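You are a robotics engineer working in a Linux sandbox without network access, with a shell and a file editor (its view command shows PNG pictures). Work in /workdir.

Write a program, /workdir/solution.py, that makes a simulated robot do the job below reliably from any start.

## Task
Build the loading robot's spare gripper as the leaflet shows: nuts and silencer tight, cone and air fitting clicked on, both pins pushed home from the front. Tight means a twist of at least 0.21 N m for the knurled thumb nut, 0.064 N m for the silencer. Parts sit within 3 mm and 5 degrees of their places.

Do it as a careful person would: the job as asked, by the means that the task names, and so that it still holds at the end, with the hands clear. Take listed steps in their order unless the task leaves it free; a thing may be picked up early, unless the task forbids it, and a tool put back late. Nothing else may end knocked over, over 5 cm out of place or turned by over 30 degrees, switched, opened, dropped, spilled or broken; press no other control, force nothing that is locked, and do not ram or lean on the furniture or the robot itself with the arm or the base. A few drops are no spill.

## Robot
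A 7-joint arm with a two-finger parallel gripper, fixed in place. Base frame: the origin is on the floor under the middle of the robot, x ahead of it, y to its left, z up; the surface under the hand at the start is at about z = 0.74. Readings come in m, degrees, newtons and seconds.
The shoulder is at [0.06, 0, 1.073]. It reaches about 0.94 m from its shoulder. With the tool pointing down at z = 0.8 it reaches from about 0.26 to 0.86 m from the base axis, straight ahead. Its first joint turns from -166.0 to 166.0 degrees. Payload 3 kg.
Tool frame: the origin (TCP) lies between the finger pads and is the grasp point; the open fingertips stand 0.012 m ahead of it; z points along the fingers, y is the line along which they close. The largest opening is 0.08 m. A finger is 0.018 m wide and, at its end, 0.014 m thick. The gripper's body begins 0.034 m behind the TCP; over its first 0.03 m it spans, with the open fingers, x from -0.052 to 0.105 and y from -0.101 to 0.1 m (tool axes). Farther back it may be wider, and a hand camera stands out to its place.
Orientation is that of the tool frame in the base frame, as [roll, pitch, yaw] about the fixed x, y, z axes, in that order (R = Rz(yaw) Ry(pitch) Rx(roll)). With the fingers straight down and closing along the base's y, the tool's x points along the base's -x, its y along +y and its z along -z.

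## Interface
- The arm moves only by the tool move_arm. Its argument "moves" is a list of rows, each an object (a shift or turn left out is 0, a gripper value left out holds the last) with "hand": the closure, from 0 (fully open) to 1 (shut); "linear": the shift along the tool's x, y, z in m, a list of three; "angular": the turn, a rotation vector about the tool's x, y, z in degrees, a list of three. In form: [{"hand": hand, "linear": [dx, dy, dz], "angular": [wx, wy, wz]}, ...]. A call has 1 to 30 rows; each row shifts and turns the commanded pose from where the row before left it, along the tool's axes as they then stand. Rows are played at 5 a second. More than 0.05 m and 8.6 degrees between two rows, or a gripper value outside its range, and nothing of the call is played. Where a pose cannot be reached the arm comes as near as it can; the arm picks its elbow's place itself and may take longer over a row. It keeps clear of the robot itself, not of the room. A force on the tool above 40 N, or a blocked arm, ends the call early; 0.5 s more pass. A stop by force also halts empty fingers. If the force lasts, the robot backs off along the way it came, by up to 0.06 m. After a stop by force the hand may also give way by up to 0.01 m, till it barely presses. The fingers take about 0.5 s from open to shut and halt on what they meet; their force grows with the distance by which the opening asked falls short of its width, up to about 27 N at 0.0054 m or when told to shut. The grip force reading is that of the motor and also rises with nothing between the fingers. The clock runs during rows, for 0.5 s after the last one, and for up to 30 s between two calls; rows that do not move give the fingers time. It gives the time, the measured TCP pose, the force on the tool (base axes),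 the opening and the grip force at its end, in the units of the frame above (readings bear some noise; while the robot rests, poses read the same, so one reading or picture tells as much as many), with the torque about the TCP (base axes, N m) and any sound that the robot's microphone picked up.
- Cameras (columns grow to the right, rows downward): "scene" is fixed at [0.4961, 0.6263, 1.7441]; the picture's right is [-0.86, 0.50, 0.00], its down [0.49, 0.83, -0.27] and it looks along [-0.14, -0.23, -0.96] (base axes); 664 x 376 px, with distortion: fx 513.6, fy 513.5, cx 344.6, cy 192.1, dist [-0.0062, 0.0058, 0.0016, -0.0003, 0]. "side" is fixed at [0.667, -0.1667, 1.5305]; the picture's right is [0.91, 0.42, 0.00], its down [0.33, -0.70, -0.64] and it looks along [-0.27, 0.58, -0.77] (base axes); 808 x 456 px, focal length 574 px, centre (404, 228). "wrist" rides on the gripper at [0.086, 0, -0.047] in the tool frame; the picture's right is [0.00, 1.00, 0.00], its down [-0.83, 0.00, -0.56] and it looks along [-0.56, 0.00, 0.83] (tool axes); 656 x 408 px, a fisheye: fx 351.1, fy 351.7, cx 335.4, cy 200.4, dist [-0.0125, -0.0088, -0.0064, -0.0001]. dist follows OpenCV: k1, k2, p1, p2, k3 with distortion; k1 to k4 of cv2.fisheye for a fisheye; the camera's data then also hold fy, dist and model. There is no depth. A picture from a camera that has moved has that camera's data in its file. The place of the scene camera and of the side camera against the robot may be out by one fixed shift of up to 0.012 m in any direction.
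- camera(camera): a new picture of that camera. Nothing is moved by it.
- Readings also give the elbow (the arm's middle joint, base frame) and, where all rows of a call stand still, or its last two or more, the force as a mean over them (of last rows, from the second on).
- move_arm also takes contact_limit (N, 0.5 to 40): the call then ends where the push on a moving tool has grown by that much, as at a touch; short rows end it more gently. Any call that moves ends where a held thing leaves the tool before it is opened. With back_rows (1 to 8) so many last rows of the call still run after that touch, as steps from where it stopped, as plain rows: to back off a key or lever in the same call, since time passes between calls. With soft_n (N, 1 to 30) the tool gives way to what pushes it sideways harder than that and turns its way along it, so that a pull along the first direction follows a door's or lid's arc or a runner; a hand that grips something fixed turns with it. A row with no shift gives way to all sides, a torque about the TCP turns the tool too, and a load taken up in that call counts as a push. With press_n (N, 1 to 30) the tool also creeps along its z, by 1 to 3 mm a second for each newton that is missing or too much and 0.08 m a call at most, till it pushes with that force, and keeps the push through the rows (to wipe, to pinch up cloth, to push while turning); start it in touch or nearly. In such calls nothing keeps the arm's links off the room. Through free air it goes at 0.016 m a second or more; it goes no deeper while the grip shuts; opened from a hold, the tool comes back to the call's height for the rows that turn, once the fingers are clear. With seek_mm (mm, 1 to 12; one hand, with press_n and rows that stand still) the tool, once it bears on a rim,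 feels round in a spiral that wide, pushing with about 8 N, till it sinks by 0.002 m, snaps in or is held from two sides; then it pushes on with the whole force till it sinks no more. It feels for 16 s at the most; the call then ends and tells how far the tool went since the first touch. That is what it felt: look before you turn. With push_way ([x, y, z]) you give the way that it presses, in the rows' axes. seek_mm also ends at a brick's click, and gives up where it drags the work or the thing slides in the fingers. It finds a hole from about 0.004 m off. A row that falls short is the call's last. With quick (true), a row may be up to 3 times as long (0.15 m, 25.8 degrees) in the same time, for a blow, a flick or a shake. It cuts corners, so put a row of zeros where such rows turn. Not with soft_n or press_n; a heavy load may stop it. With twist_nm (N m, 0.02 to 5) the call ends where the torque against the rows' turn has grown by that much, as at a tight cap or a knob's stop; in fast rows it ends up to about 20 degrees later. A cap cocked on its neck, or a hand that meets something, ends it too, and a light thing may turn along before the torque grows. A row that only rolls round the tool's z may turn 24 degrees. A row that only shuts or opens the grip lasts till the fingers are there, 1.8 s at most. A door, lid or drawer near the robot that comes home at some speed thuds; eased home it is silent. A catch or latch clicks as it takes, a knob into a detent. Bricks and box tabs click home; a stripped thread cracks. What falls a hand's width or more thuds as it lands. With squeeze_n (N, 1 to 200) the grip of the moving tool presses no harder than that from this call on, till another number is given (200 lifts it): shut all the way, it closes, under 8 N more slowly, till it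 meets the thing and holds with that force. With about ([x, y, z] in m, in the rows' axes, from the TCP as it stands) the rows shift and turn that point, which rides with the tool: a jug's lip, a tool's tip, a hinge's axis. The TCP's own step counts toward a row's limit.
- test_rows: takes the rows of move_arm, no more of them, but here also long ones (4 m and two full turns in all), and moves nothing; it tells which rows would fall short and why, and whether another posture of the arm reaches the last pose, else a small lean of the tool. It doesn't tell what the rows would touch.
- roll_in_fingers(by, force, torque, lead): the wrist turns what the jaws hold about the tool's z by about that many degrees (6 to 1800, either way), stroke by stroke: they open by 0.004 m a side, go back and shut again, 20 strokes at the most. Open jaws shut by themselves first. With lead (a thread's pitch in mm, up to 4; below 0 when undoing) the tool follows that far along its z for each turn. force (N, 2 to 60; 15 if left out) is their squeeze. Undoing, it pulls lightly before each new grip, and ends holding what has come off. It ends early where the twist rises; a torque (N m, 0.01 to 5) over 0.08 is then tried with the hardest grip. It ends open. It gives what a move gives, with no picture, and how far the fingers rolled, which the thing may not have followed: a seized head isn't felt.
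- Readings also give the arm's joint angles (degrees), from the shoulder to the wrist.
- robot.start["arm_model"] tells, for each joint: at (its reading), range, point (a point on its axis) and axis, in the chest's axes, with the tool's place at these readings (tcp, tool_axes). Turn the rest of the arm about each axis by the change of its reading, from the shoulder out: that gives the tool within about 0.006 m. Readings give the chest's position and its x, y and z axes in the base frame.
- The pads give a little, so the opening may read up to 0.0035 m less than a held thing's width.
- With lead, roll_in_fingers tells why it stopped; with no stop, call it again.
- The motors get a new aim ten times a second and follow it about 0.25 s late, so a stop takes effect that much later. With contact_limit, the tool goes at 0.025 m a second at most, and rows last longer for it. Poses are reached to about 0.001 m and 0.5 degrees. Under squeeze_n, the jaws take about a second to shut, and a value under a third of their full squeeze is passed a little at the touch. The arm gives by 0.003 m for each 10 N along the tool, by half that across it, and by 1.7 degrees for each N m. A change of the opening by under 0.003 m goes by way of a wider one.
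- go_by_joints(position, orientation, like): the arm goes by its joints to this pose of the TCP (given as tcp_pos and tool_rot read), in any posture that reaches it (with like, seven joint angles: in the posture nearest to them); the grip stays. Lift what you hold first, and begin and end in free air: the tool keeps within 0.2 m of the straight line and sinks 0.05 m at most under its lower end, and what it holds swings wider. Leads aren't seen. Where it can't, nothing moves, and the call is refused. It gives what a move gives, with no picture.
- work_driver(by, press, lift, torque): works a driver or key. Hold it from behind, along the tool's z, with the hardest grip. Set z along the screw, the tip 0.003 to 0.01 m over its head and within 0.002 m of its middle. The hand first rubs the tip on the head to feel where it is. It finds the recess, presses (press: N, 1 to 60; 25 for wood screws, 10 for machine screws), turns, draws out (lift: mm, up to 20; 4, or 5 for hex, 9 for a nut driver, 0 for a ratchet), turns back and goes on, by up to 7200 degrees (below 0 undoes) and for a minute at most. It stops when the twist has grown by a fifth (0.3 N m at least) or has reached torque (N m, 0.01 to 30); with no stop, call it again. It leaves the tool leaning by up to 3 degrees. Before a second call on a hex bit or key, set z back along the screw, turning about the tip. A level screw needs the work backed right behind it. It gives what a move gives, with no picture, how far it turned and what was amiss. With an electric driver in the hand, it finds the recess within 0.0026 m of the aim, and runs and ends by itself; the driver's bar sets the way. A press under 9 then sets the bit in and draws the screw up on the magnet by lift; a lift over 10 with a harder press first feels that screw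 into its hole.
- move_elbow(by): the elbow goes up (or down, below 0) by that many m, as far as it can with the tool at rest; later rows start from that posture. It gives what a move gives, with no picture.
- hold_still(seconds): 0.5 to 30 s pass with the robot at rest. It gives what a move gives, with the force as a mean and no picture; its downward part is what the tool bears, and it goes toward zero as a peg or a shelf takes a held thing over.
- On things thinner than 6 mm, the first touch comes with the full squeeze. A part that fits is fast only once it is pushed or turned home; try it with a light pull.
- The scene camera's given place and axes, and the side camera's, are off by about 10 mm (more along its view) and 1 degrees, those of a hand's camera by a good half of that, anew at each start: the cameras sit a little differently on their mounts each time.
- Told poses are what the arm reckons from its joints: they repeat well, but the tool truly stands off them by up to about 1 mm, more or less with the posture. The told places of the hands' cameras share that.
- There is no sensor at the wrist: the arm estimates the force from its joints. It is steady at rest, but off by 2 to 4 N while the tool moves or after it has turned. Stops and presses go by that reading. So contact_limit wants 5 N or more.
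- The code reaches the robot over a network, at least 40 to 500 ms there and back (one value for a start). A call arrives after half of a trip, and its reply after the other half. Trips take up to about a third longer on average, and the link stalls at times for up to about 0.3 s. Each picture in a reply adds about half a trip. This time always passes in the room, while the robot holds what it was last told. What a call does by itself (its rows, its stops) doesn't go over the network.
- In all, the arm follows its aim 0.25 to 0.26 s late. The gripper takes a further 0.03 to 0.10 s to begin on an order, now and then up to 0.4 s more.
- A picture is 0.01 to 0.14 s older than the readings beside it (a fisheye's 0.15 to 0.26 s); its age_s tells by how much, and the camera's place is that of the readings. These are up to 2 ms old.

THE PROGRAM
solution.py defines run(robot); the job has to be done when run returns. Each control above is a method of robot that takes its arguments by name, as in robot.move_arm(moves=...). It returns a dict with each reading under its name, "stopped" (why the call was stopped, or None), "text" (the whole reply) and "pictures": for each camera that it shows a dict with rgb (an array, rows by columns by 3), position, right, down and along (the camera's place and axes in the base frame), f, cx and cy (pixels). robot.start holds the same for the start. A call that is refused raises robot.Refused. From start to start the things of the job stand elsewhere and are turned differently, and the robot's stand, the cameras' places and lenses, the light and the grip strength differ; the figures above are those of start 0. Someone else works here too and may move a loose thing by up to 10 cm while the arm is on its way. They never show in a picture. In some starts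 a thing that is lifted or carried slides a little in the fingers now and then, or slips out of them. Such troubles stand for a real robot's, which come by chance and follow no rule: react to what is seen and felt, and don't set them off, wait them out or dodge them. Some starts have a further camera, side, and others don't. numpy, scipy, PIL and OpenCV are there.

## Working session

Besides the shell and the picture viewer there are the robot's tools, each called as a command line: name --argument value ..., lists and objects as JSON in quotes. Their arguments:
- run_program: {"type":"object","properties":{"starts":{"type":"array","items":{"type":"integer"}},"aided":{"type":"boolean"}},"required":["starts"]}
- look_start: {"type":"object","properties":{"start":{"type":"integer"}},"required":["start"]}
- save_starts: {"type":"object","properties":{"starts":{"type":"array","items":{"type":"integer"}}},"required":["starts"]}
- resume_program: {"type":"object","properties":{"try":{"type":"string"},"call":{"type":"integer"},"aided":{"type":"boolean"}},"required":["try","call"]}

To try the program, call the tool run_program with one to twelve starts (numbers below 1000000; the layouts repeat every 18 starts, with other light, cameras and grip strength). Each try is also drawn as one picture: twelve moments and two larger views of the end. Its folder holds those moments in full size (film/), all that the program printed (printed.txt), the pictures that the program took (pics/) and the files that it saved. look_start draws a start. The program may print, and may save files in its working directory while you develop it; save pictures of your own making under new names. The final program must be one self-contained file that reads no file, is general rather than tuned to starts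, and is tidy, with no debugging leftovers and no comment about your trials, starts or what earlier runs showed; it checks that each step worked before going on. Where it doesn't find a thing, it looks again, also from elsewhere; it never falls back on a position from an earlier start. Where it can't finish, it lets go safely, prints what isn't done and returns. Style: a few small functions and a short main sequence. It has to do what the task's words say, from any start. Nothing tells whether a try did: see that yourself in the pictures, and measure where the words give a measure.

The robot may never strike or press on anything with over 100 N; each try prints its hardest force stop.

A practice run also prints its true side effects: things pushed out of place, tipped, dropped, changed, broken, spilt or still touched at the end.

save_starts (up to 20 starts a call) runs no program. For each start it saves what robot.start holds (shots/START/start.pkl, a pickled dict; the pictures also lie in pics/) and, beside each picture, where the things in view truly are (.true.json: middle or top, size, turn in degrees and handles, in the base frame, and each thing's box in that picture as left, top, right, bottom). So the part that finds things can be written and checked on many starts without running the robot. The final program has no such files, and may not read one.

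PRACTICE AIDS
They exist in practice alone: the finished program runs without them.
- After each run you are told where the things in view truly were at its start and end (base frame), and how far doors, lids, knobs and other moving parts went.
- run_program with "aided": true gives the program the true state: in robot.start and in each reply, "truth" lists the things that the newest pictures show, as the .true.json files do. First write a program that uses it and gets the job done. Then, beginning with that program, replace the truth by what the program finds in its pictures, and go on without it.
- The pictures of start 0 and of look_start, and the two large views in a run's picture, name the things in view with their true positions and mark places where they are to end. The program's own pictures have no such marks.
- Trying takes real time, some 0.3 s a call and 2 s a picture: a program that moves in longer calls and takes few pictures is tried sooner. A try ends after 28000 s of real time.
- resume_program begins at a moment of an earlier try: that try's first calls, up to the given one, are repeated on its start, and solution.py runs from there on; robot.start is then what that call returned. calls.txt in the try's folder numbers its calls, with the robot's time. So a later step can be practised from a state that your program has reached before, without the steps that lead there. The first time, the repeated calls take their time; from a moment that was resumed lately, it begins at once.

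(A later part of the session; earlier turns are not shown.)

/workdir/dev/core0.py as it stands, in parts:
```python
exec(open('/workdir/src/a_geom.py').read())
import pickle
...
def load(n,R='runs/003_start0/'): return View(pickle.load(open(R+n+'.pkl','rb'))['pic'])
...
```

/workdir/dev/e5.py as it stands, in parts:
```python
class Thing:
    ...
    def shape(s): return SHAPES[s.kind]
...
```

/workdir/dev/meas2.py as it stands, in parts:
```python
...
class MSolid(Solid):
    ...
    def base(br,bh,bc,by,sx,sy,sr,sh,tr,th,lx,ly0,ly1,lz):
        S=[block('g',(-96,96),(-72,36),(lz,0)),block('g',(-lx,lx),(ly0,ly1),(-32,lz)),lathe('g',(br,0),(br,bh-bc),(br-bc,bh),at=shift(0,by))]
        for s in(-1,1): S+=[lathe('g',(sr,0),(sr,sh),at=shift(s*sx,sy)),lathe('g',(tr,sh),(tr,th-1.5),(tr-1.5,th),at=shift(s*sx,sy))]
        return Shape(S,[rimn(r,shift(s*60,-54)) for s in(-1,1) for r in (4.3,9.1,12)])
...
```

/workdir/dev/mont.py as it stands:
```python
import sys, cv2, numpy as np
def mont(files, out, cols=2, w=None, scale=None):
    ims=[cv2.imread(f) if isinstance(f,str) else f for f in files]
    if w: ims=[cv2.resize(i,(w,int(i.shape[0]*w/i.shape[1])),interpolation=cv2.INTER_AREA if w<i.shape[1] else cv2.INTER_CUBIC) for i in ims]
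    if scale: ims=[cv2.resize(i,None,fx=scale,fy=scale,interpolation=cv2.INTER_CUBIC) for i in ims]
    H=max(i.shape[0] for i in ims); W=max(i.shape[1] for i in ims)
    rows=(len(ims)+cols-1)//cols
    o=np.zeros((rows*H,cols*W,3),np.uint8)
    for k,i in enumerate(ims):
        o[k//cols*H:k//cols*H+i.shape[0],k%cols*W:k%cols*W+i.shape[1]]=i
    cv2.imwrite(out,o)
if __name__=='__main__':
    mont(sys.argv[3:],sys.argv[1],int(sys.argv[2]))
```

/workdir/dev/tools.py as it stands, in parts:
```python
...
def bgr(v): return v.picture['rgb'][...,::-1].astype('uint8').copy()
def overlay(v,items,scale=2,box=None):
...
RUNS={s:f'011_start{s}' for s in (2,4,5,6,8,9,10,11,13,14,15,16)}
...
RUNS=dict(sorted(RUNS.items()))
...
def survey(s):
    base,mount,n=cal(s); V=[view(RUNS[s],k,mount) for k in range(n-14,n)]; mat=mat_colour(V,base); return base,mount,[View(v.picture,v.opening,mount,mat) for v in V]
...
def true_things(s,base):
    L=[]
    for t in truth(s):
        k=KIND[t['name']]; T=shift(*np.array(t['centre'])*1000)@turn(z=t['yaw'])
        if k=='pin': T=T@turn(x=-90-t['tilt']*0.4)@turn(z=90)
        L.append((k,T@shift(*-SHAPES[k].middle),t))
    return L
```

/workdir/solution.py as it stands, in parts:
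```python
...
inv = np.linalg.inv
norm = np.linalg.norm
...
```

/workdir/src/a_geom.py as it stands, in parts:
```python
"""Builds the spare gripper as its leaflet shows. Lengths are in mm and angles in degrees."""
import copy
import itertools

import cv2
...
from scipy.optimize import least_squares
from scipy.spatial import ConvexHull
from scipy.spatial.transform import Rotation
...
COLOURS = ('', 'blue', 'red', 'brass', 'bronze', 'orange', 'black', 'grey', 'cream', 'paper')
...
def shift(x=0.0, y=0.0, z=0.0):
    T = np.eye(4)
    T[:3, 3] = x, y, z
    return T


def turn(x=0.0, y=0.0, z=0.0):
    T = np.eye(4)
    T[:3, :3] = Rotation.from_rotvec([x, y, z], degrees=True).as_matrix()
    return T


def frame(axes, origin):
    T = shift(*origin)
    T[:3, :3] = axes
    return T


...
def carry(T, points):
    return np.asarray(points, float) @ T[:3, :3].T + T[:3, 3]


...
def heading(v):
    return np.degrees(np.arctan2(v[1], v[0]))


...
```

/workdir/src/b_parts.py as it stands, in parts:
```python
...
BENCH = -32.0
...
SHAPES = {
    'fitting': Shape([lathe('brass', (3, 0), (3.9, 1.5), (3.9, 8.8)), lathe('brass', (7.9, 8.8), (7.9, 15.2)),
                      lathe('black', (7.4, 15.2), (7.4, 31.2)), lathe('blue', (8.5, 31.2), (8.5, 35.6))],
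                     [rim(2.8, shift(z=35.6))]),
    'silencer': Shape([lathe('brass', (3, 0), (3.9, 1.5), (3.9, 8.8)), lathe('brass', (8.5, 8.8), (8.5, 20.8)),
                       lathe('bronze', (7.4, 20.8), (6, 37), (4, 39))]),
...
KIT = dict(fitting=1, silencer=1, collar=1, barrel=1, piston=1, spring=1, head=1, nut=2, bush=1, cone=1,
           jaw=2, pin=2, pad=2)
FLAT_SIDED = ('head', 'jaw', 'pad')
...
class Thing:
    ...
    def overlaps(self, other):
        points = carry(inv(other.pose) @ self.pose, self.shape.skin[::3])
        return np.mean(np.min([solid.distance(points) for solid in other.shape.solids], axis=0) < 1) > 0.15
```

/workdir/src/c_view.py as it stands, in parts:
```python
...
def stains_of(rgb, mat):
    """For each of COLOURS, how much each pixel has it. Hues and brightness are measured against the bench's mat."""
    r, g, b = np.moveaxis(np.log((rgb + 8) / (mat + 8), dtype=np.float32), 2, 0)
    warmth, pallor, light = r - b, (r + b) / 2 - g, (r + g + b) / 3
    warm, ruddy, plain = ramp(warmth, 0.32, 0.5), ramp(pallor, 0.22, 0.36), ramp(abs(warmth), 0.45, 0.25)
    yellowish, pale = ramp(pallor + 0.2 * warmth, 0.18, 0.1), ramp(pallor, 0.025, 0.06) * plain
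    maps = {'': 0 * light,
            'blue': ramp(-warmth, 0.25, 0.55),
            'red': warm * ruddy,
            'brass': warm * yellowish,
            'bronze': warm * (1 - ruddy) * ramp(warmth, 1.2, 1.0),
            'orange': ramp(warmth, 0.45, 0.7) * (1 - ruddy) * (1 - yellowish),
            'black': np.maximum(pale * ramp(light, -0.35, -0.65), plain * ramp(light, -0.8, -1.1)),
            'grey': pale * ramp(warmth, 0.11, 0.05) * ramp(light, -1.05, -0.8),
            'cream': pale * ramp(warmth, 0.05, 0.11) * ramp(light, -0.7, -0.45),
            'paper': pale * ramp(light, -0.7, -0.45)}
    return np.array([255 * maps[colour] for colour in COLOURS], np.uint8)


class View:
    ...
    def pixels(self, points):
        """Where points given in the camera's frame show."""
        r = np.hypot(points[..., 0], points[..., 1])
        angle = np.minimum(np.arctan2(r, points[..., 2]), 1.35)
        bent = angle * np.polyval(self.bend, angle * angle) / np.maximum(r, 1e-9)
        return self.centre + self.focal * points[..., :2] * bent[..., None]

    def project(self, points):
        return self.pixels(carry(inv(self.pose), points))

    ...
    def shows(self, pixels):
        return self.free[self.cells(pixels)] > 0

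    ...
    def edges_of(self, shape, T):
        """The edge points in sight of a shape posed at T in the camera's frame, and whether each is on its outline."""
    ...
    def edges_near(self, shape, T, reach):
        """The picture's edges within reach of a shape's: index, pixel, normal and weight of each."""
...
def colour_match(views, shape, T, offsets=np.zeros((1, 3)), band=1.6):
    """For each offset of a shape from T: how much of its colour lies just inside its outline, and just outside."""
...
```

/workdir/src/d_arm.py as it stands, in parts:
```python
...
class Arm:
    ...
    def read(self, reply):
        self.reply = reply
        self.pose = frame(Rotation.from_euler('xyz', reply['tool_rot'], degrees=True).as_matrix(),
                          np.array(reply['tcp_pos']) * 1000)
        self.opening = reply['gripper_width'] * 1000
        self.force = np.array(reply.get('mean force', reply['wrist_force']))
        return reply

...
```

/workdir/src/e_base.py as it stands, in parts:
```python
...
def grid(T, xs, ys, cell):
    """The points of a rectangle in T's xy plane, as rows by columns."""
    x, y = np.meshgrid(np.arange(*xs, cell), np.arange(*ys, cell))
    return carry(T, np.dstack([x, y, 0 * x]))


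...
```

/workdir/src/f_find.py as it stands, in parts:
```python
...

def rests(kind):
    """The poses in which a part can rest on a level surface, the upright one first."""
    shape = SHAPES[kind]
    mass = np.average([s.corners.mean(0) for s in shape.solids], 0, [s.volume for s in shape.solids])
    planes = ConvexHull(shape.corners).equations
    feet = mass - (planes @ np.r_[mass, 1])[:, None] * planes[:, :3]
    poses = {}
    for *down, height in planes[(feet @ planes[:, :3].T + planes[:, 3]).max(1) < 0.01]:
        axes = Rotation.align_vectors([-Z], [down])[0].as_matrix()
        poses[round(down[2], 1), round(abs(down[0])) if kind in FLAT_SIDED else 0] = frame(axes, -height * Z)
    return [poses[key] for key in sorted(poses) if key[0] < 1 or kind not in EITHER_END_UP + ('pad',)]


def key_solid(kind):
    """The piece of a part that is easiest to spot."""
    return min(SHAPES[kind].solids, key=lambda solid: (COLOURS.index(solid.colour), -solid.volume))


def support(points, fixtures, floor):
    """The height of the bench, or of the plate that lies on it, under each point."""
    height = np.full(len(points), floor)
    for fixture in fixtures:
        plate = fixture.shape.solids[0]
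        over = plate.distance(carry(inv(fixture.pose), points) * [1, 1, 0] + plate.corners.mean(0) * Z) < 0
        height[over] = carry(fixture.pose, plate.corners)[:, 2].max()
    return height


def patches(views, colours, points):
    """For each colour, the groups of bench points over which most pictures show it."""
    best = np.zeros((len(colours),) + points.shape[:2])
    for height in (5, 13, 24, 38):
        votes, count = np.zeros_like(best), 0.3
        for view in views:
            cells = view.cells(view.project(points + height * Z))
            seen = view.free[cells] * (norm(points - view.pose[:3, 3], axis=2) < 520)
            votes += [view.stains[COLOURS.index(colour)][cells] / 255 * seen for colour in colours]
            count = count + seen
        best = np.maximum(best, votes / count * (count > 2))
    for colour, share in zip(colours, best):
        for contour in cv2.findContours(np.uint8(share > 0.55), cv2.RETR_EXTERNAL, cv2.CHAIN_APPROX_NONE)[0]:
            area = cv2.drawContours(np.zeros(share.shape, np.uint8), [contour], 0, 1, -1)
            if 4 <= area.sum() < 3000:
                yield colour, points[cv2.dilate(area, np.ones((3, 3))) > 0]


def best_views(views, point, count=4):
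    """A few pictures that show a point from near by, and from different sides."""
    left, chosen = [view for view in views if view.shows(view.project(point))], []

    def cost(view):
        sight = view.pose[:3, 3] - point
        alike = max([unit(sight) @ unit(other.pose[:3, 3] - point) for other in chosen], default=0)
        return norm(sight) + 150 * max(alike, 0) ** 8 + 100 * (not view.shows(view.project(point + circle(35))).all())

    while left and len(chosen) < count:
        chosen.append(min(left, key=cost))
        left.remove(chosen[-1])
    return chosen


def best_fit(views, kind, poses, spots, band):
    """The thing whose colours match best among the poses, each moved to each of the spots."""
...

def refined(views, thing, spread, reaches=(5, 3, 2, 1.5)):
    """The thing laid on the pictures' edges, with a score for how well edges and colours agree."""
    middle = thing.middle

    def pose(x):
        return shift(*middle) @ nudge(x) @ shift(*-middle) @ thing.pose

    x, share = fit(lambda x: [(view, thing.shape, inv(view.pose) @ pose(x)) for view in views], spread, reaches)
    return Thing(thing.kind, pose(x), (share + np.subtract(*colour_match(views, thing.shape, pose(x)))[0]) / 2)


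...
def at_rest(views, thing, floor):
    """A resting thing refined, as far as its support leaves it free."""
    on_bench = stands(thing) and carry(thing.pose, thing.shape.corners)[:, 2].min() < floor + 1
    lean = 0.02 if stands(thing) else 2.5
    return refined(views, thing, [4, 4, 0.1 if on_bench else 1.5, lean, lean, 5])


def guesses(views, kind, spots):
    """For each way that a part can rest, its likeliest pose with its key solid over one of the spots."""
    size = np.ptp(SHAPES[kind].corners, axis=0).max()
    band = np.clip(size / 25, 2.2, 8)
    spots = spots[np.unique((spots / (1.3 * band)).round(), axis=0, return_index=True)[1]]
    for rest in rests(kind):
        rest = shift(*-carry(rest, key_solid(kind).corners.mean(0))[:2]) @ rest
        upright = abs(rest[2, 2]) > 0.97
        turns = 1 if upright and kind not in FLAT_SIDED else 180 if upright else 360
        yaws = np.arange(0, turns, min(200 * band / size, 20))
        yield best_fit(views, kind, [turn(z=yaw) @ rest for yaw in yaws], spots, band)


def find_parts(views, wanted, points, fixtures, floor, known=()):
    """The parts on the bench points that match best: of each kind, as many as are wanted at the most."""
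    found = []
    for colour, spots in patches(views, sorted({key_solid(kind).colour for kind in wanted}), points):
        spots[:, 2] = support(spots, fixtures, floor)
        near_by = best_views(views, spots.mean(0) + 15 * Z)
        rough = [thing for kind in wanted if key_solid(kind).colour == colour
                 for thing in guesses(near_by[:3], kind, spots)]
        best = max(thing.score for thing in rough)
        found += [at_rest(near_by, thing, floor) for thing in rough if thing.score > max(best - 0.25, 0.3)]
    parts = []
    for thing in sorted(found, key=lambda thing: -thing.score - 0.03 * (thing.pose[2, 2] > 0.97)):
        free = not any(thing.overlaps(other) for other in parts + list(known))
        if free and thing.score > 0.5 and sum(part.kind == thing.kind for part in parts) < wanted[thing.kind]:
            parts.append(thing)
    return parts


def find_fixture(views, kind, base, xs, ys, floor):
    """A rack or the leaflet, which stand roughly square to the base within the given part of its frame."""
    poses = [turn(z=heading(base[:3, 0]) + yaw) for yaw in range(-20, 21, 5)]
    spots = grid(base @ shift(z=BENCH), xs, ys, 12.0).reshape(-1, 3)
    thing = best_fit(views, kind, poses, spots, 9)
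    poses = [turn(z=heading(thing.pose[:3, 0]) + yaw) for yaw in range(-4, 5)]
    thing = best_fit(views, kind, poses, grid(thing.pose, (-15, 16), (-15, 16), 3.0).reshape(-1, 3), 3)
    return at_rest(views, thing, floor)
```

```bash
cd /workdir; cat > /tmp/t14.py <<'E'
exec(open('dev/tools.py').read())
for s in map(int,sys.argv[1:]):
    b,m,V=survey(s); t0=time.time(); floor=b[2,3]+BENCH
    F=[find_fixture(V[5:],k,b,xs,ys,floor) for k,xs,ys in (('stand',(180,350),(0,150)),('rack',(140,300),(-200,-50)),('leaflet',(-200,200),(80,340)))]
    B=Thing('base',b)
    P=grid(b@shift(z=BENCH),(-480,460),(-270,330),3.0)
    parts=find_parts(V,KIT,P,[B]+F[:2],floor,[B])
    pickle.dump((b,[(t.kind,t.pose,t.score) for t in F+parts]),open(f'/tmp/found{s}.pkl','wb'))
    TT=true_things(s,b); out=[]; errs=[]
    for k,T,t in TT:
        c=np.array(t['centre'])*1000; L=[p for p in parts if p.kind==k]
        p=min(L,key=lambda p:norm(p.middle-c)) if L else None
        if p is None or norm(p.middle-c)>3 or p.score<0.65 or (k!='pin' and p.pose[2,2]<0.97): out.append((k,carry(inv(b),c).round().tolist(),t['tilt'],p and ((p.middle-c).round(1).tolist(),round(float(p.score),2),round(float(p.pose[2,2]),2))))
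        elif p: errs.append(norm(p.middle-c))
    sil=[(carry(inv(b),p.middle).round(1).tolist(),round(float(p.pose[2,2]),2),round(float(p.score),2)) for p in parts if p.kind=='silencer']
    print(s,len(parts),'t',round(time.time()-t0),'maxerr',round(max(errs),1),'sil',sil,out,flush=True)
E
export OMP_NUM_THREADS=1 OPENBLAS_NUM_THREADS=1; python3 /tmp/t14.py 0 1 2 3 4 5 6 7 8 > /tmp/o1 2>&1 & python3 /tmp/t14.py 9 10 11 12 13 14 15 16 17 > /tmp/o2 2>&1; wait; cat /tmp/o1 /tmp/o2
```

```text
0 17 t 35 maxerr 1.2 sil [([349.9, 75.3, -5.9], 1.0, 0.75)] [('jaw', [205.0, 151.0, -27.0], 92, ([-0.7, -0.3, 0.4], 0.71, -0.05))]
1 17 t 40 maxerr 1.1 sil [([349.5, 75.4, -4.7], 1.0, 0.66)] [('piston', [-361.0, 40.0, 24.0], 0, ([0.0, 0.4, 0.3], 0.59, 1.0)), ('head', [-35.0, -187.0, -14.0], 0, ([2.1, 2.7, 0.2], 0.64, 1.0)), ('jaw', [146.0, 142.0, 10.0], 0, ([0.9, -0.4, 0.6], 0.58, 1.0)), ('jaw', [298.0, -186.0, 10.0], 0, ([-0.3, -0.6, 0.6], 0.65, 1.0)), ('fitting', [300.0, 75.0, -7.0], 0, ([0.3, -0.3, 0.3], 0.65, 1.0))]
2 17 t 32 maxerr 1.2 sil [([350.3, 75.2, -5.7], 1.0, 0.74)] [('fitting', [299.0, 75.0, -7.0], 0, ([1.0, -0.2, -0.4], 0.64, 1.0))]
3 17 t 29 maxerr 2.2 sil [([394.0, 72.2, -23.4], -0.06, 0.78)] [('cone', [-273.0, -69.0, -17.0], 0, ([-0.9, -0.1, -1.1], 0.58, 1.0))]
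4 14 t 32 maxerr 1.0 sil [([350.3, 75.4, -6.2], 1.0, 0.71)] [('jaw', [265.0, 45.0, 14.0], 0, ([1.1, -0.4, -0.0], 0.62, 1.0)), ('pin', [242.0, -123.0, -16.0], 0, ([-1.6, 52.4, 0.1], 0.83, 0.0)), ('pad', [309.0, -95.0, -15.0], 0, ([-15.6, -73.8, 0.1], 0.81, 1.0)), ('cone', [-322.0, 3.0, -18.0], 0, ([-0.2, 0.5, 0.0], 0.63, 1.0)), ('fitting', [300.0, 75.0, -7.0], 0, None)]
5 16 t 38 maxerr 1.7 sil [([350.4, 75.6, -6.2], 1.0, 0.65)] [('jaw', [115.0, 136.0, 11.0], 0, ([0.6, -0.9, -0.1], 0.62, 1.0)), ('jaw', [55.0, 164.0, 11.0], 0, ([22.6, -62.9, -0.1], 0.62, 1.0))]
6 17 t 36 maxerr 1.3 sil [([350.1, 75.1, -6.0], 1.0, 0.77)] [('fitting', [332.0, 62.0, -19.0], 90, ([-0.8, -0.1, -0.8], 0.85, 0.01))]
7 17 t 36 maxerr 1.6 sil [([349.8, 75.6, -6.2], 1.0, 0.71)] [('piston', [-388.0, -126.0, 24.0], 0, ([0.9, -0.2, -0.2], 0.63, 1.0)), ('head', [40.0, -166.0, -14.0], 0, ([-4.3, 3.2, -0.1], 0.53, 1.0)), ('cone', [-318.0, 69.0, -18.0], 0, ([1.1, -0.1, -0.4], 0.62, 1.0)), ('fitting', [296.0, 116.0, -24.0], 90, ([0.4, -0.5, -0.3], 0.79, -0.0))]
8 16 t 27 maxerr 2.1 sil [([340.3, 94.3, -8.8], 1.0, 0.72)] [('head', [-38.0, -147.0, -15.0], 0, None), ('jaw', [354.0, -84.0, 9.0], 0, ([0.1, 1.8, 0.9], 0.58, 1.0))]
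9 17 t 46 maxerr 1.3 sil [([350.1, 75.2, -5.2], 1.0, 0.68)] [('head', [33.0, -155.0, -14.0], 0, ([3.5, -2.2, -0.2], 0.59, 1.0)), ('fitting', [291.0, 116.0, -24.0], 90, ([-0.0, 0.2, 0.4], 0.85, 0.0))]
10 17 t 37 maxerr 1.5 sil [([350.1, 74.8, -6.2], 1.0, 0.65)] [('piston', [-345.0, -170.0, 24.0], 0, ([0.2, -1.0, 0.0], 0.57, 1.0)), ('head', [-9.0, -136.0, -14.0], 0, ([0.7, -5.5, 0.1], 0.55, 1.0)), ('cone', [-268.0, -68.0, -18.0], 0, ([-0.3, -1.1, -0.2], 0.62, 1.0))]
11 14 t 36 maxerr 1.7 sil [([334.6, 93.9, -9.2], 1.0, 0.7)] [('collar', [-399.0, -156.0, -28.0], 0, None), ('head', [-112.0, -153.0, -14.0], 0, None), ('jaw', [44.0, 154.0, 10.0], 0, ([-0.3, 0.3, 0.3], 0.62, 1.0)), ('cone', [-368.0, 83.0, -18.0], 0, None)]
12 16 t 46 maxerr 1.5 sil [([349.9, 74.9, -5.5], 1.0, 0.71)] [('head', [-36.0, -136.0, -13.0], 0, None), ('jaw', [85.0, 78.0, -15.0], 90, ([-0.5, 0.7, -0.1], 0.73, 0.0))]
13 17 t 29 maxerr 1.1 sil [([337.1, 143.3, -23.6], -0.06, 0.82)] [('piston', [-400.0, 51.0, 24.0], 0, ([0.8, -0.2, -0.1], 0.62, 1.0)), ('jaw', [206.0, -199.0, 10.0], 0, ([-0.3, -0.4, 0.3], 0.61, 1.0))]
14 17 t 38 maxerr 1.7 sil [([350.2, 75.2, -5.9], 1.0, 0.69)] [('cone', [-240.0, 62.0, -18.0], 0, ([0.9, -0.7, -0.3], 0.64, 1.0))]
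15 16 t 41 maxerr 2.2 sil [([357.3, -25.4, -23.7], -0.03, 0.82)] [('head', [9.0, -175.0, -14.0], 0, None), ('jaw', [94.0, 137.0, 10.0], 0, ([-0.7, 0.2, 0.1], 0.63, 1.0)), ('fitting', [268.0, 79.0, -10.0], 0, ([-1.0, 1.2, -1.5], 0.63, 1.0))]
16 17 t 36 maxerr 1.4 sil [([330.2, 20.4, -23.9], -0.13, 0.83)] [('jaw', [-152.0, 61.0, 10.0], 0, ([0.4, -0.3, 0.0], 0.62, 1.0)), ('cone', [-259.0, 24.0, -18.0], 0, ([-0.2, 0.7, -0.5], 0.6, 1.0))]
17 17 t 32 maxerr 1.1 sil [([349.5, 75.2, -5.4], 1.0, 0.73)] [('head', [13.0, -146.0, -14.0], 0, ([4.9, -4.8, 0.1], 0.53, 1.0))]
```

```bash
cd /workdir; cat > /tmp/t15.py <<'E'
exec(open('dev/tools.py').read())
ims=[]
for s,pts in ((4,[(242,-123,-16),(309,-95,-15),(300,75,-7)]),(5,[(55,164,11)]),(11,[(-399,-156,-28),(-368,83,-18)])):
    b,m,V=survey(s)
    for p in pts:
        p=carry(b,p); W=best_views(V,p); print(s,[(V.index(v),round(norm(v.pose[:3,3]-p))) for v in V if v.shows(v.project(p))])
        for v in (W+W+W)[:4]:
            u=v.project(p); ims.append(cv2.resize(cv2.getRectSubPix(bgr(v),(120,90),tuple(map(float,u))),None,fx=2.5,fy=2.5,interpolation=cv2.INTER_CUBIC))
mont(ims,'/tmp/m.png',4)
E
python3 /tmp/t15.py
```

```text
4 [(1, 344), (2, 324), (10, 305), (11, 319)]
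4 [(1, 409), (10, 296), (11, 356)]
4 [(1, 472), (7, 409), (8, 304), (9, 310)]
5 [(0, 339), (1, 421), (3, 370), (4, 274), (6, 434), (7, 360), (9, 480), (12, 466)]
11 [(3, 550), (5, 330), (6, 408), (12, 419), (13, 306)]
11 [(3, 572), (5, 313), (6, 342), (7, 477)]
```

View /tmp/m.png

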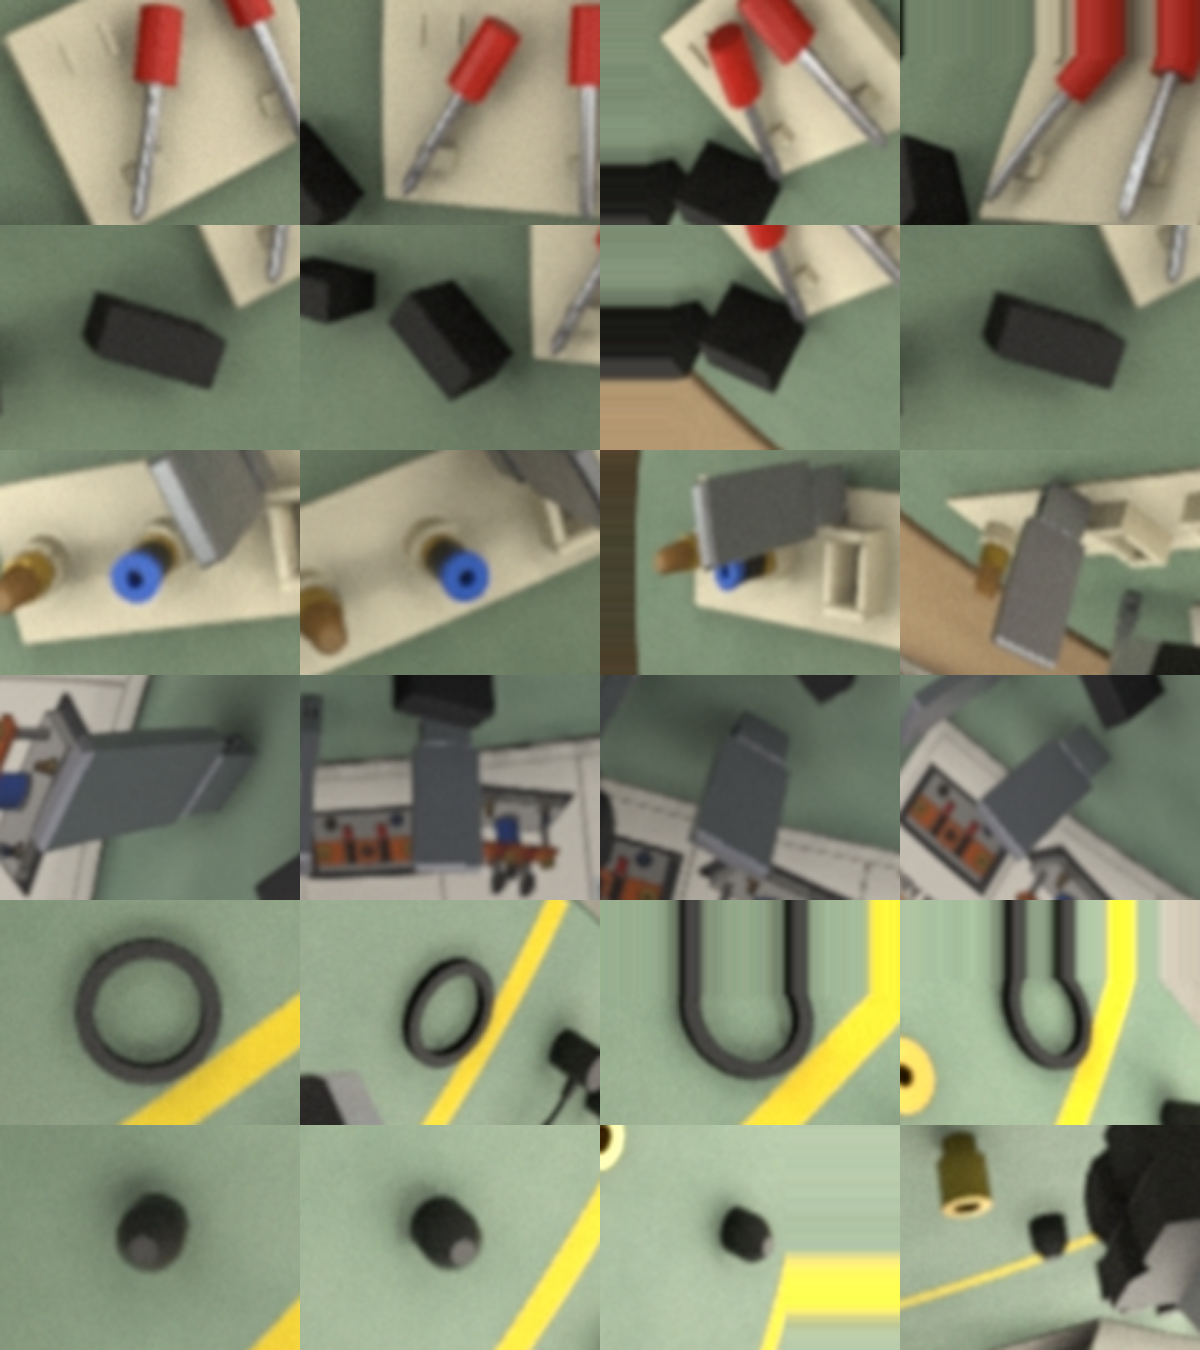

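```bash
cd /workdir; python3 - <<'E'
s=open('src/c_view.py').read()
s=s.replace('''    warmth, pallor, light = r - b, (r + b) / 2 - g, (r + g + b) / 3
''','''    warmth, pallor, light = r - b, (r + b) / 2 - g, (r + g + b) / 3
    bare = np.float32((abs(warmth) < 0.08) & (abs(pallor) < 0.035) & (light > -0.6))
    light -= cv2.blur(light * bare, (151, 151)) / (cv2.blur(bare, (151, 151)) + 0.02)
''').replace("Hues and brightness are measured against the bench's mat.","Hues and brightness count against the mat's near by.")
open('src/c_view.py','w').write(s)
s=open('src/f_find.py').read()
a=s.index('def patches'); b=s.index('def best_views')
s=s[:a]+'''def patches(views, colour, points, clear):
    """The groups of clear bench points over which most pictures show a colour."""
    share = np.zeros(points.shape[:2])
    for height in (5, 13, 35) if colour == 'blue' else (5, 13):
        votes, count = 0, 0.05
        for view in views:
            stain, seen = view.stain(COLOURS.index(colour), points + height * Z)
            weight = seen * np.minimum(300 / norm(points - view.pose[:3, 3], axis=2), 1.2) ** 4
            votes, count = votes + stain * weight, count + weight
        share = np.maximum(share, votes / count * clear)
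    for contour in cv2.findContours(np.uint8(share > 0.58), cv2.RETR_EXTERNAL, cv2.CHAIN_APPROX_NONE)[0]:
        area = cv2.drawContours(np.zeros(share.shape, np.uint8), [contour], 0, 1, -1)
        if 4 <= area.sum() < 3000:
            yield points[cv2.dilate(area, np.ones((3, 3))) > 0]


'''+s[b:]
a=s.index('def support'); b=s.index('def patches')
s=s[:a]+'''def ground(points, fixtures):
    """Bench points raised onto the plates that lie there, and which of them are clear of the leaflet."""
    points, clear = points.copy(), np.ones(points.shape[:-1], bool)
    for fixture in fixtures:
        plate = fixture.shape.solids[0].corners
        local = carry(inv(fixture.pose), points)[..., :2]
        over = ((local > plate.min(0)[:2] - 2) & (local < plate.max(0)[:2] + 2)).all(-1)
        if fixture.kind == 'leaflet':
            clear &= ~over
        else:
            points[over, 2] = carry(fixture.pose, plate)[:, 2].max()
    return points, clear


'''+s[b:]
s=s.replace('''    return min(SHAPES[kind].solids, key=lambda solid: (COLOURS.index(solid.colour), -solid.volume))''','''    solids = [solid for solid in SHAPES[kind].solids if solid.volume > 800]
    return min(solids, key=lambda solid: COLOURS.index(solid.colour))''')
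s=s.replace('''def refined(''','''def closer(views, thing, band):
    """A thing found with a wide band round its outline, found again with a narrow one."""
    spin = 100 * band / np.ptp(thing.shape.corners, axis=0).max()
    poses = [turn(z=yaw) @ shift(*-thing.middle) @ thing.pose for yaw in np.linspace(-1.5, 1.5, 7) * spin]
    reach = (-1.5 * band, 1.51 * band)
    return best_fit(views, thing.kind, poses, grid(shift(*thing.middle), reach, reach, band * 0.3).reshape(-1, 3), 2.5)


def refined(''')
a=s.index('def guesses')
s=s[:a]+'''def guesses(views, kind, spots):
    """For each way that a part can rest, its likeliest pose with its key solid over one of the spots."""
    size = np.ptp(SHAPES[kind].corners, axis=0).max()
    band = np.clip(size / 25, 2.2, 8)
    spots = spots[np.unique((spots / (1.3 * band)).round(), axis=0, return_index=True)[1]]
    for rest in rests(kind):
        rest = shift(*-carry(rest, key_solid(kind).corners.mean(0))[:2]) @ rest
        upright = abs(rest[2, 2]) > 0.97
        turns = 1 if upright and kind not in FLAT_SIDED else 180 if upright else 360
        yaws = np.arange(0, turns, min(230 * band / size, 20))
        thing = best_fit(views, kind, [turn(z=yaw) @ rest for yaw in yaws], spots, band)
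        if thing.score > 0.3:
            yield closer(views, thing, band) if band > 2.5 else thing


def parts_on(views, kinds, spots, floor):
    """What may stand on a patch of spots; where the best guess leaves many of them bare, more is looked for there."""
    for _ in range(3):
        near_by = best_views(views, spots.mean(0) + 15 * Z)
        rough = sorted((thing for kind in kinds for thing in guesses(near_by[:3], kind, spots)), key=lambda t: -t.score)
        fine = [at_rest(near_by, thing, floor) for thing in rough[:5] if thing.score > rough[0].score - 0.25]
        yield from fine
        if not fine:
            break
        best = max(fine, key=lambda thing: thing.score)
        spots = spots[cKDTree(carry(best.pose, best.shape.skin)[:, :2]).query(spots[:, :2])[0] > 9]
        if len(spots) < 20:
            break


def find_parts(views, wanted, points, fixtures, known=()):
    """The parts on the bench points that match best: of each kind, as many as are wanted at the most."""
    floor, found, parts = points[0, 0, 2], [], []
    points, clear = ground(points, fixtures)
    for colour in {key_solid(kind).colour for kind in wanted}:
        kinds = [kind for kind in wanted if key_solid(kind).colour == colour]
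        for spots in patches(views, colour, points, clear & ((colour != 'grey') | (points[..., 2] < floor + 20))):
            found += parts_on(views, kinds, spots, floor)
    for thing in sorted(found, key=lambda thing: -thing.score - 0.03 * (thing.pose[2, 2] > 0.97)):
        free = not any(thing.overlaps(other) for other in parts + list(known))
        if free and thing.score > 0.5 and sum(part.kind == thing.kind for part in parts) < wanted[thing.kind]:
            parts.append(thing)
    return parts


def find_fixture(views, kind, base, xs, ys):
    """A rack or the leaflet, which stand roughly square to the base within the given part of its frame."""
    poses = [turn(z=heading(base[:3, 0]) + yaw) for yaw in range(-20, 21, 4)]
    spots = grid(base @ shift(z=BENCH), xs, ys, 12.0).reshape(-1, 3)
    return at_rest(views, closer(views, best_fit(views, kind, poses, spots, 9), 9), spots[0, 2])
'''
s=s.replace("def rests(kind):","@functools.cache\ndef rests(kind):")
open('src/f_find.py','w').write(s)
s=open('src/a_geom.py').read()
s=s.replace("import copy\n","import copy\nimport functools\n").replace("import ConvexHull","import ConvexHull, cKDTree")
open('src/a_geom.py','w').write(s)
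s=open('/tmp/t14.py').read()
s=s.replace("xs,ys,floor)","xs,ys)").replace("[B]+F[:2],floor,[B]","[B]+F,[B]").replace("p.score<0.65","p.score<0.6")
open('/tmp/t14.py','w').write(s)
E
python3 --version; export OMP_NUM_THREADS=1 OPENBLAS_NUM_THREADS=1; python3 /tmp/t14.py 0 1 2 3 4 5 6 7 8 > /tmp/o1 2>&1 & python3 /tmp/t14.py 9 10 11 12 13 14 15 16 17 > /tmp/o2 2>&1; wait; cat /tmp/o1 /tmp/o2
```

```text
Python 3.13.15
0 17 t 36 maxerr 1.2 sil [([349.9, 75.3, -5.9], 1.0, 0.76)] [('jaw', [205.0, 151.0, -27.0], 92, ([-0.4, -0.1, 0.3], 0.72, -0.05))]
1 17 t 37 maxerr 1.2 sil [([349.5, 75.4, -4.7], 1.0, 0.66)] [('piston', [-361.0, 40.0, 24.0], 0, ([0.0, 0.4, 0.3], 0.59, 1.0)), ('jaw', [146.0, 142.0, 10.0], 0, ([0.9, -0.4, 0.6], 0.58, 1.0))]
2 17 t 27 maxerr 1.2 sil [([350.2, 75.2, -5.7], 1.0, 0.73)] []
3 17 t 36 maxerr 2.2 sil [([394.0, 72.2, -23.4], -0.06, 0.78)] []
4 16 t 29 maxerr 1.0 sil [([350.3, 75.4, -6.2], 1.0, 0.71)] [('cone', [-322.0, 3.0, -18.0], 0, ([-0.2, 0.4, 0.0], 0.57, 1.0)), ('fitting', [300.0, 75.0, -7.0], 0, None)]
5 17 t 40 maxerr 1.7 sil [([350.4, 75.7, -6.3], 1.0, 0.71)] [('jaw', [55.0, 164.0, 11.0], 0, ([1.1, -1.1, -0.2], 0.6, 1.0))]
6 17 t 41 maxerr 1.3 sil [([350.0, 75.0, -6.0], 1.0, 0.75)] [('fitting', [332.0, 62.0, -19.0], 90, ([-0.8, -0.1, -0.8], 0.86, 0.01))]
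7 17 t 38 maxerr 1.6 sil [([349.8, 75.6, -6.2], 1.0, 0.71)] [('fitting', [296.0, 116.0, -24.0], 90, ([0.4, -0.5, -0.3], 0.78, -0.01))]
8 17 t 44 maxerr 2.1 sil [([340.3, 94.3, -8.9], 1.0, 0.72)] []
9 17 t 38 maxerr 1.3 sil [([350.1, 75.2, -5.2], 1.0, 0.68)] [('fitting', [291.0, 116.0, -24.0], 90, ([-0.0, 0.2, 0.4], 0.85, 0.0))]
10 17 t 34 maxerr 1.5 sil [([350.1, 74.8, -6.2], 1.0, 0.66)] [('piston', [-345.0, -170.0, 24.0], 0, ([0.3, -1.0, 0.0], 0.57, 1.0))]
11 17 t 29 maxerr 1.6 sil [([334.6, 93.9, -9.2], 1.0, 0.69)] [('cone', [-368.0, 83.0, -18.0], 0, ([0.0, 1.0, -0.3], 0.54, 1.0))]
12 17 t 39 maxerr 1.5 sil [([349.9, 74.9, -5.6], 1.0, 0.71)] [('jaw', [85.0, 78.0, -15.0], 90, ([-0.5, 0.7, -0.1], 0.74, 0.0))]
13 17 t 33 maxerr 1.2 sil [([337.1, 143.8, -22.7], -0.16, 0.73)] []
14 17 t 32 maxerr 1.7 sil [([350.1, 75.2, -5.9], 1.0, 0.68)] []
15 17 t 34 maxerr 2.2 sil [([357.3, -25.4, -23.6], -0.03, 0.82)] []
16 17 t 34 maxerr 1.5 sil [([330.1, 20.4, -23.8], -0.12, 0.82)] []
17 17 t 38 maxerr 1.1 sil [([349.5, 75.2, -5.4], 1.0, 0.72)] []
```

```bash
cd /workdir; cat > /tmp/t16.py <<'E'
exec(open('dev/tools.py').read())
import collections
D=collections.defaultdict(list); ims=[]
for s in RUNS:
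    b,m,V=survey(s); b,L=pickle.load(open(f'/tmp/found{s}.pkl','rb'))
    for k,T,sc in L:
        t=Thing(k,T); W=best_views(V,t.middle); i,o=colour_match(W,t.shape,T)
        ok=[];out=[]
        for v in W:
            C=inv(v.pose)@T; idx,at,n,wt=v.edges_near(t.shape,C,1.5)
            miss=((v.pixels(carry(C,t.shape.edges[idx,0]))-at)*n).sum(1); ok+=list((abs(miss)<.9)&(wt>.15))
            a,ou=v.edges_of(t.shape,C); out+=list(np.isin(idx,a[ou]))
        ok,out=np.array(ok),np.array(out)
        D[k].append((i[0],o[0],ok[out].mean(),ok[~out].mean() if (~out).any() else 0,out.mean()))
    if s in (4,11):
        for k,T,sc in L:
            if k in('cone','jaw','piston','rack','stand','spring','silencer') and len(ims)<16:
                t=Thing(k,T); ims.append(overlay(best_views(V,t.middle)[0],[(t.shape,T)],3 if k in('rack','stand','piston','jaw') else 6,380))
for k,v in D.items(): print(k,'in/out/outline/crease/frac',np.median(v,0).round(2),np.min(v,0).round(2))
mont(ims,'/tmp/m.png',4)
E
python3 /tmp/t16.py
```

```text
Traceback (most recent call last):
  File "/tmp/t16.py", line 14, in <module>
    D[k].append((i[0],o[0],ok[out].mean(),ok[~out].mean() if (~out).any() else 0,out.mean()))
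                           ~~^^^^^
IndexError: arrays used as indices must be of integer (or boolean) type
```

View /tmp/m.png

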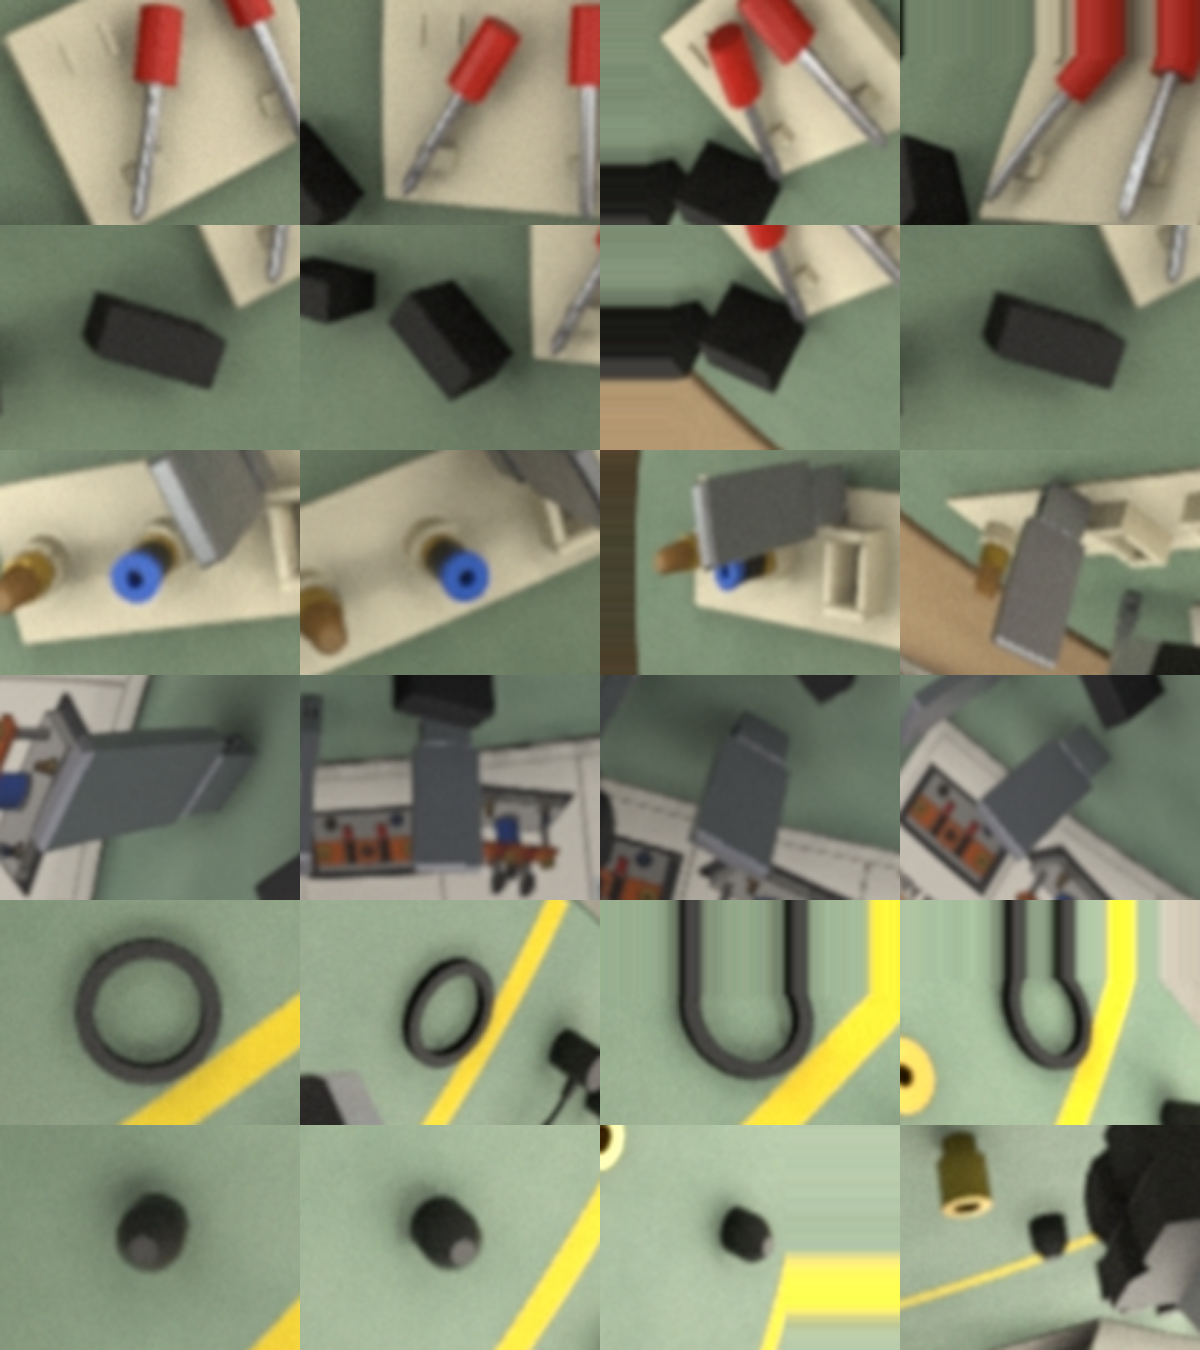

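```bash
cd /workdir; sed -i 's/ok,out=np.array(ok),np.array(out)/ok,out=np.array(ok,bool),np.array(out,bool)\n        if not len(ok): continue/; s/mont(ims,.\/tmp\/m.png.,4)/mont(ims,"\/tmp\/m.png",4,scale=0.8)/' /tmp/t16.py; python3 /tmp/t16.py
```

```text
stand in/out/outline/crease/frac [0.85 0.01 0.74 0.83 0.8 ] [0.23 0.   0.6  0.66 0.73]
rack in/out/outline/crease/frac [0.78 0.01 0.51 0.55 0.85] [0.48 0.   0.44 0.32 0.82]
leaflet in/out/outline/crease/frac [0.86 0.37 0.62 0.   1.  ] [0.62 0.1  0.17 0.   0.86]
barrel in/out/outline/crease/frac [0.97 0.01 0.95 0.95 0.63] [0.8  0.   0.62 0.68 0.6 ]
nut in/out/outline/crease/frac [0.89 0.   0.78 0.98 0.66] [0.7  0.   0.54 0.7  0.61]
collar in/out/outline/crease/frac [0.77 0.   0.94 0.9  0.52] [0.49 0.   0.72 0.67 0.49]
pad in/out/outline/crease/frac [0.81 0.   0.96 0.72 0.8 ] [0.62 0.   0.69 0.31 0.71]
head in/out/outline/crease/frac [0.96 0.   0.87 0.9  0.67] [0.88 0.   0.73 0.72 0.58]
bush in/out/outline/crease/frac [0.92 0.   0.88 0.92 0.71] [0.77 0.   0.57 0.69 0.7 ]
spring in/out/outline/crease/frac [0.95 0.   0.94 0.63 0.85] [0.59 0.   0.79 0.15 0.82]
pin in/out/outline/crease/frac [0.9  0.05 0.78 0.23 0.98] [0.81 0.01 0.64 0.   0.85]
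jaw in/out/outline/crease/frac [0.8  0.08 0.75 0.66 0.8 ] [0.58 0.   0.58 0.37 0.7 ]
silencer in/out/outline/crease/frac [0.71 0.03 0.8  0.59 0.89] [0.6  0.   0.66 0.17 0.88]
piston in/out/outline/crease/frac [0.83 0.16 0.81 0.87 0.94] [0.59 0.07 0.72 0.3  0.92]
fitting in/out/outline/crease/frac [0.57 0.01 0.83 0.76 0.72] [0.51 0.   0.68 0.62 0.71]
cone in/out/outline/crease/frac [0.49 0.   0.84 0.   1.  ] [0.31 0.   0.72 0.   1.  ]
```

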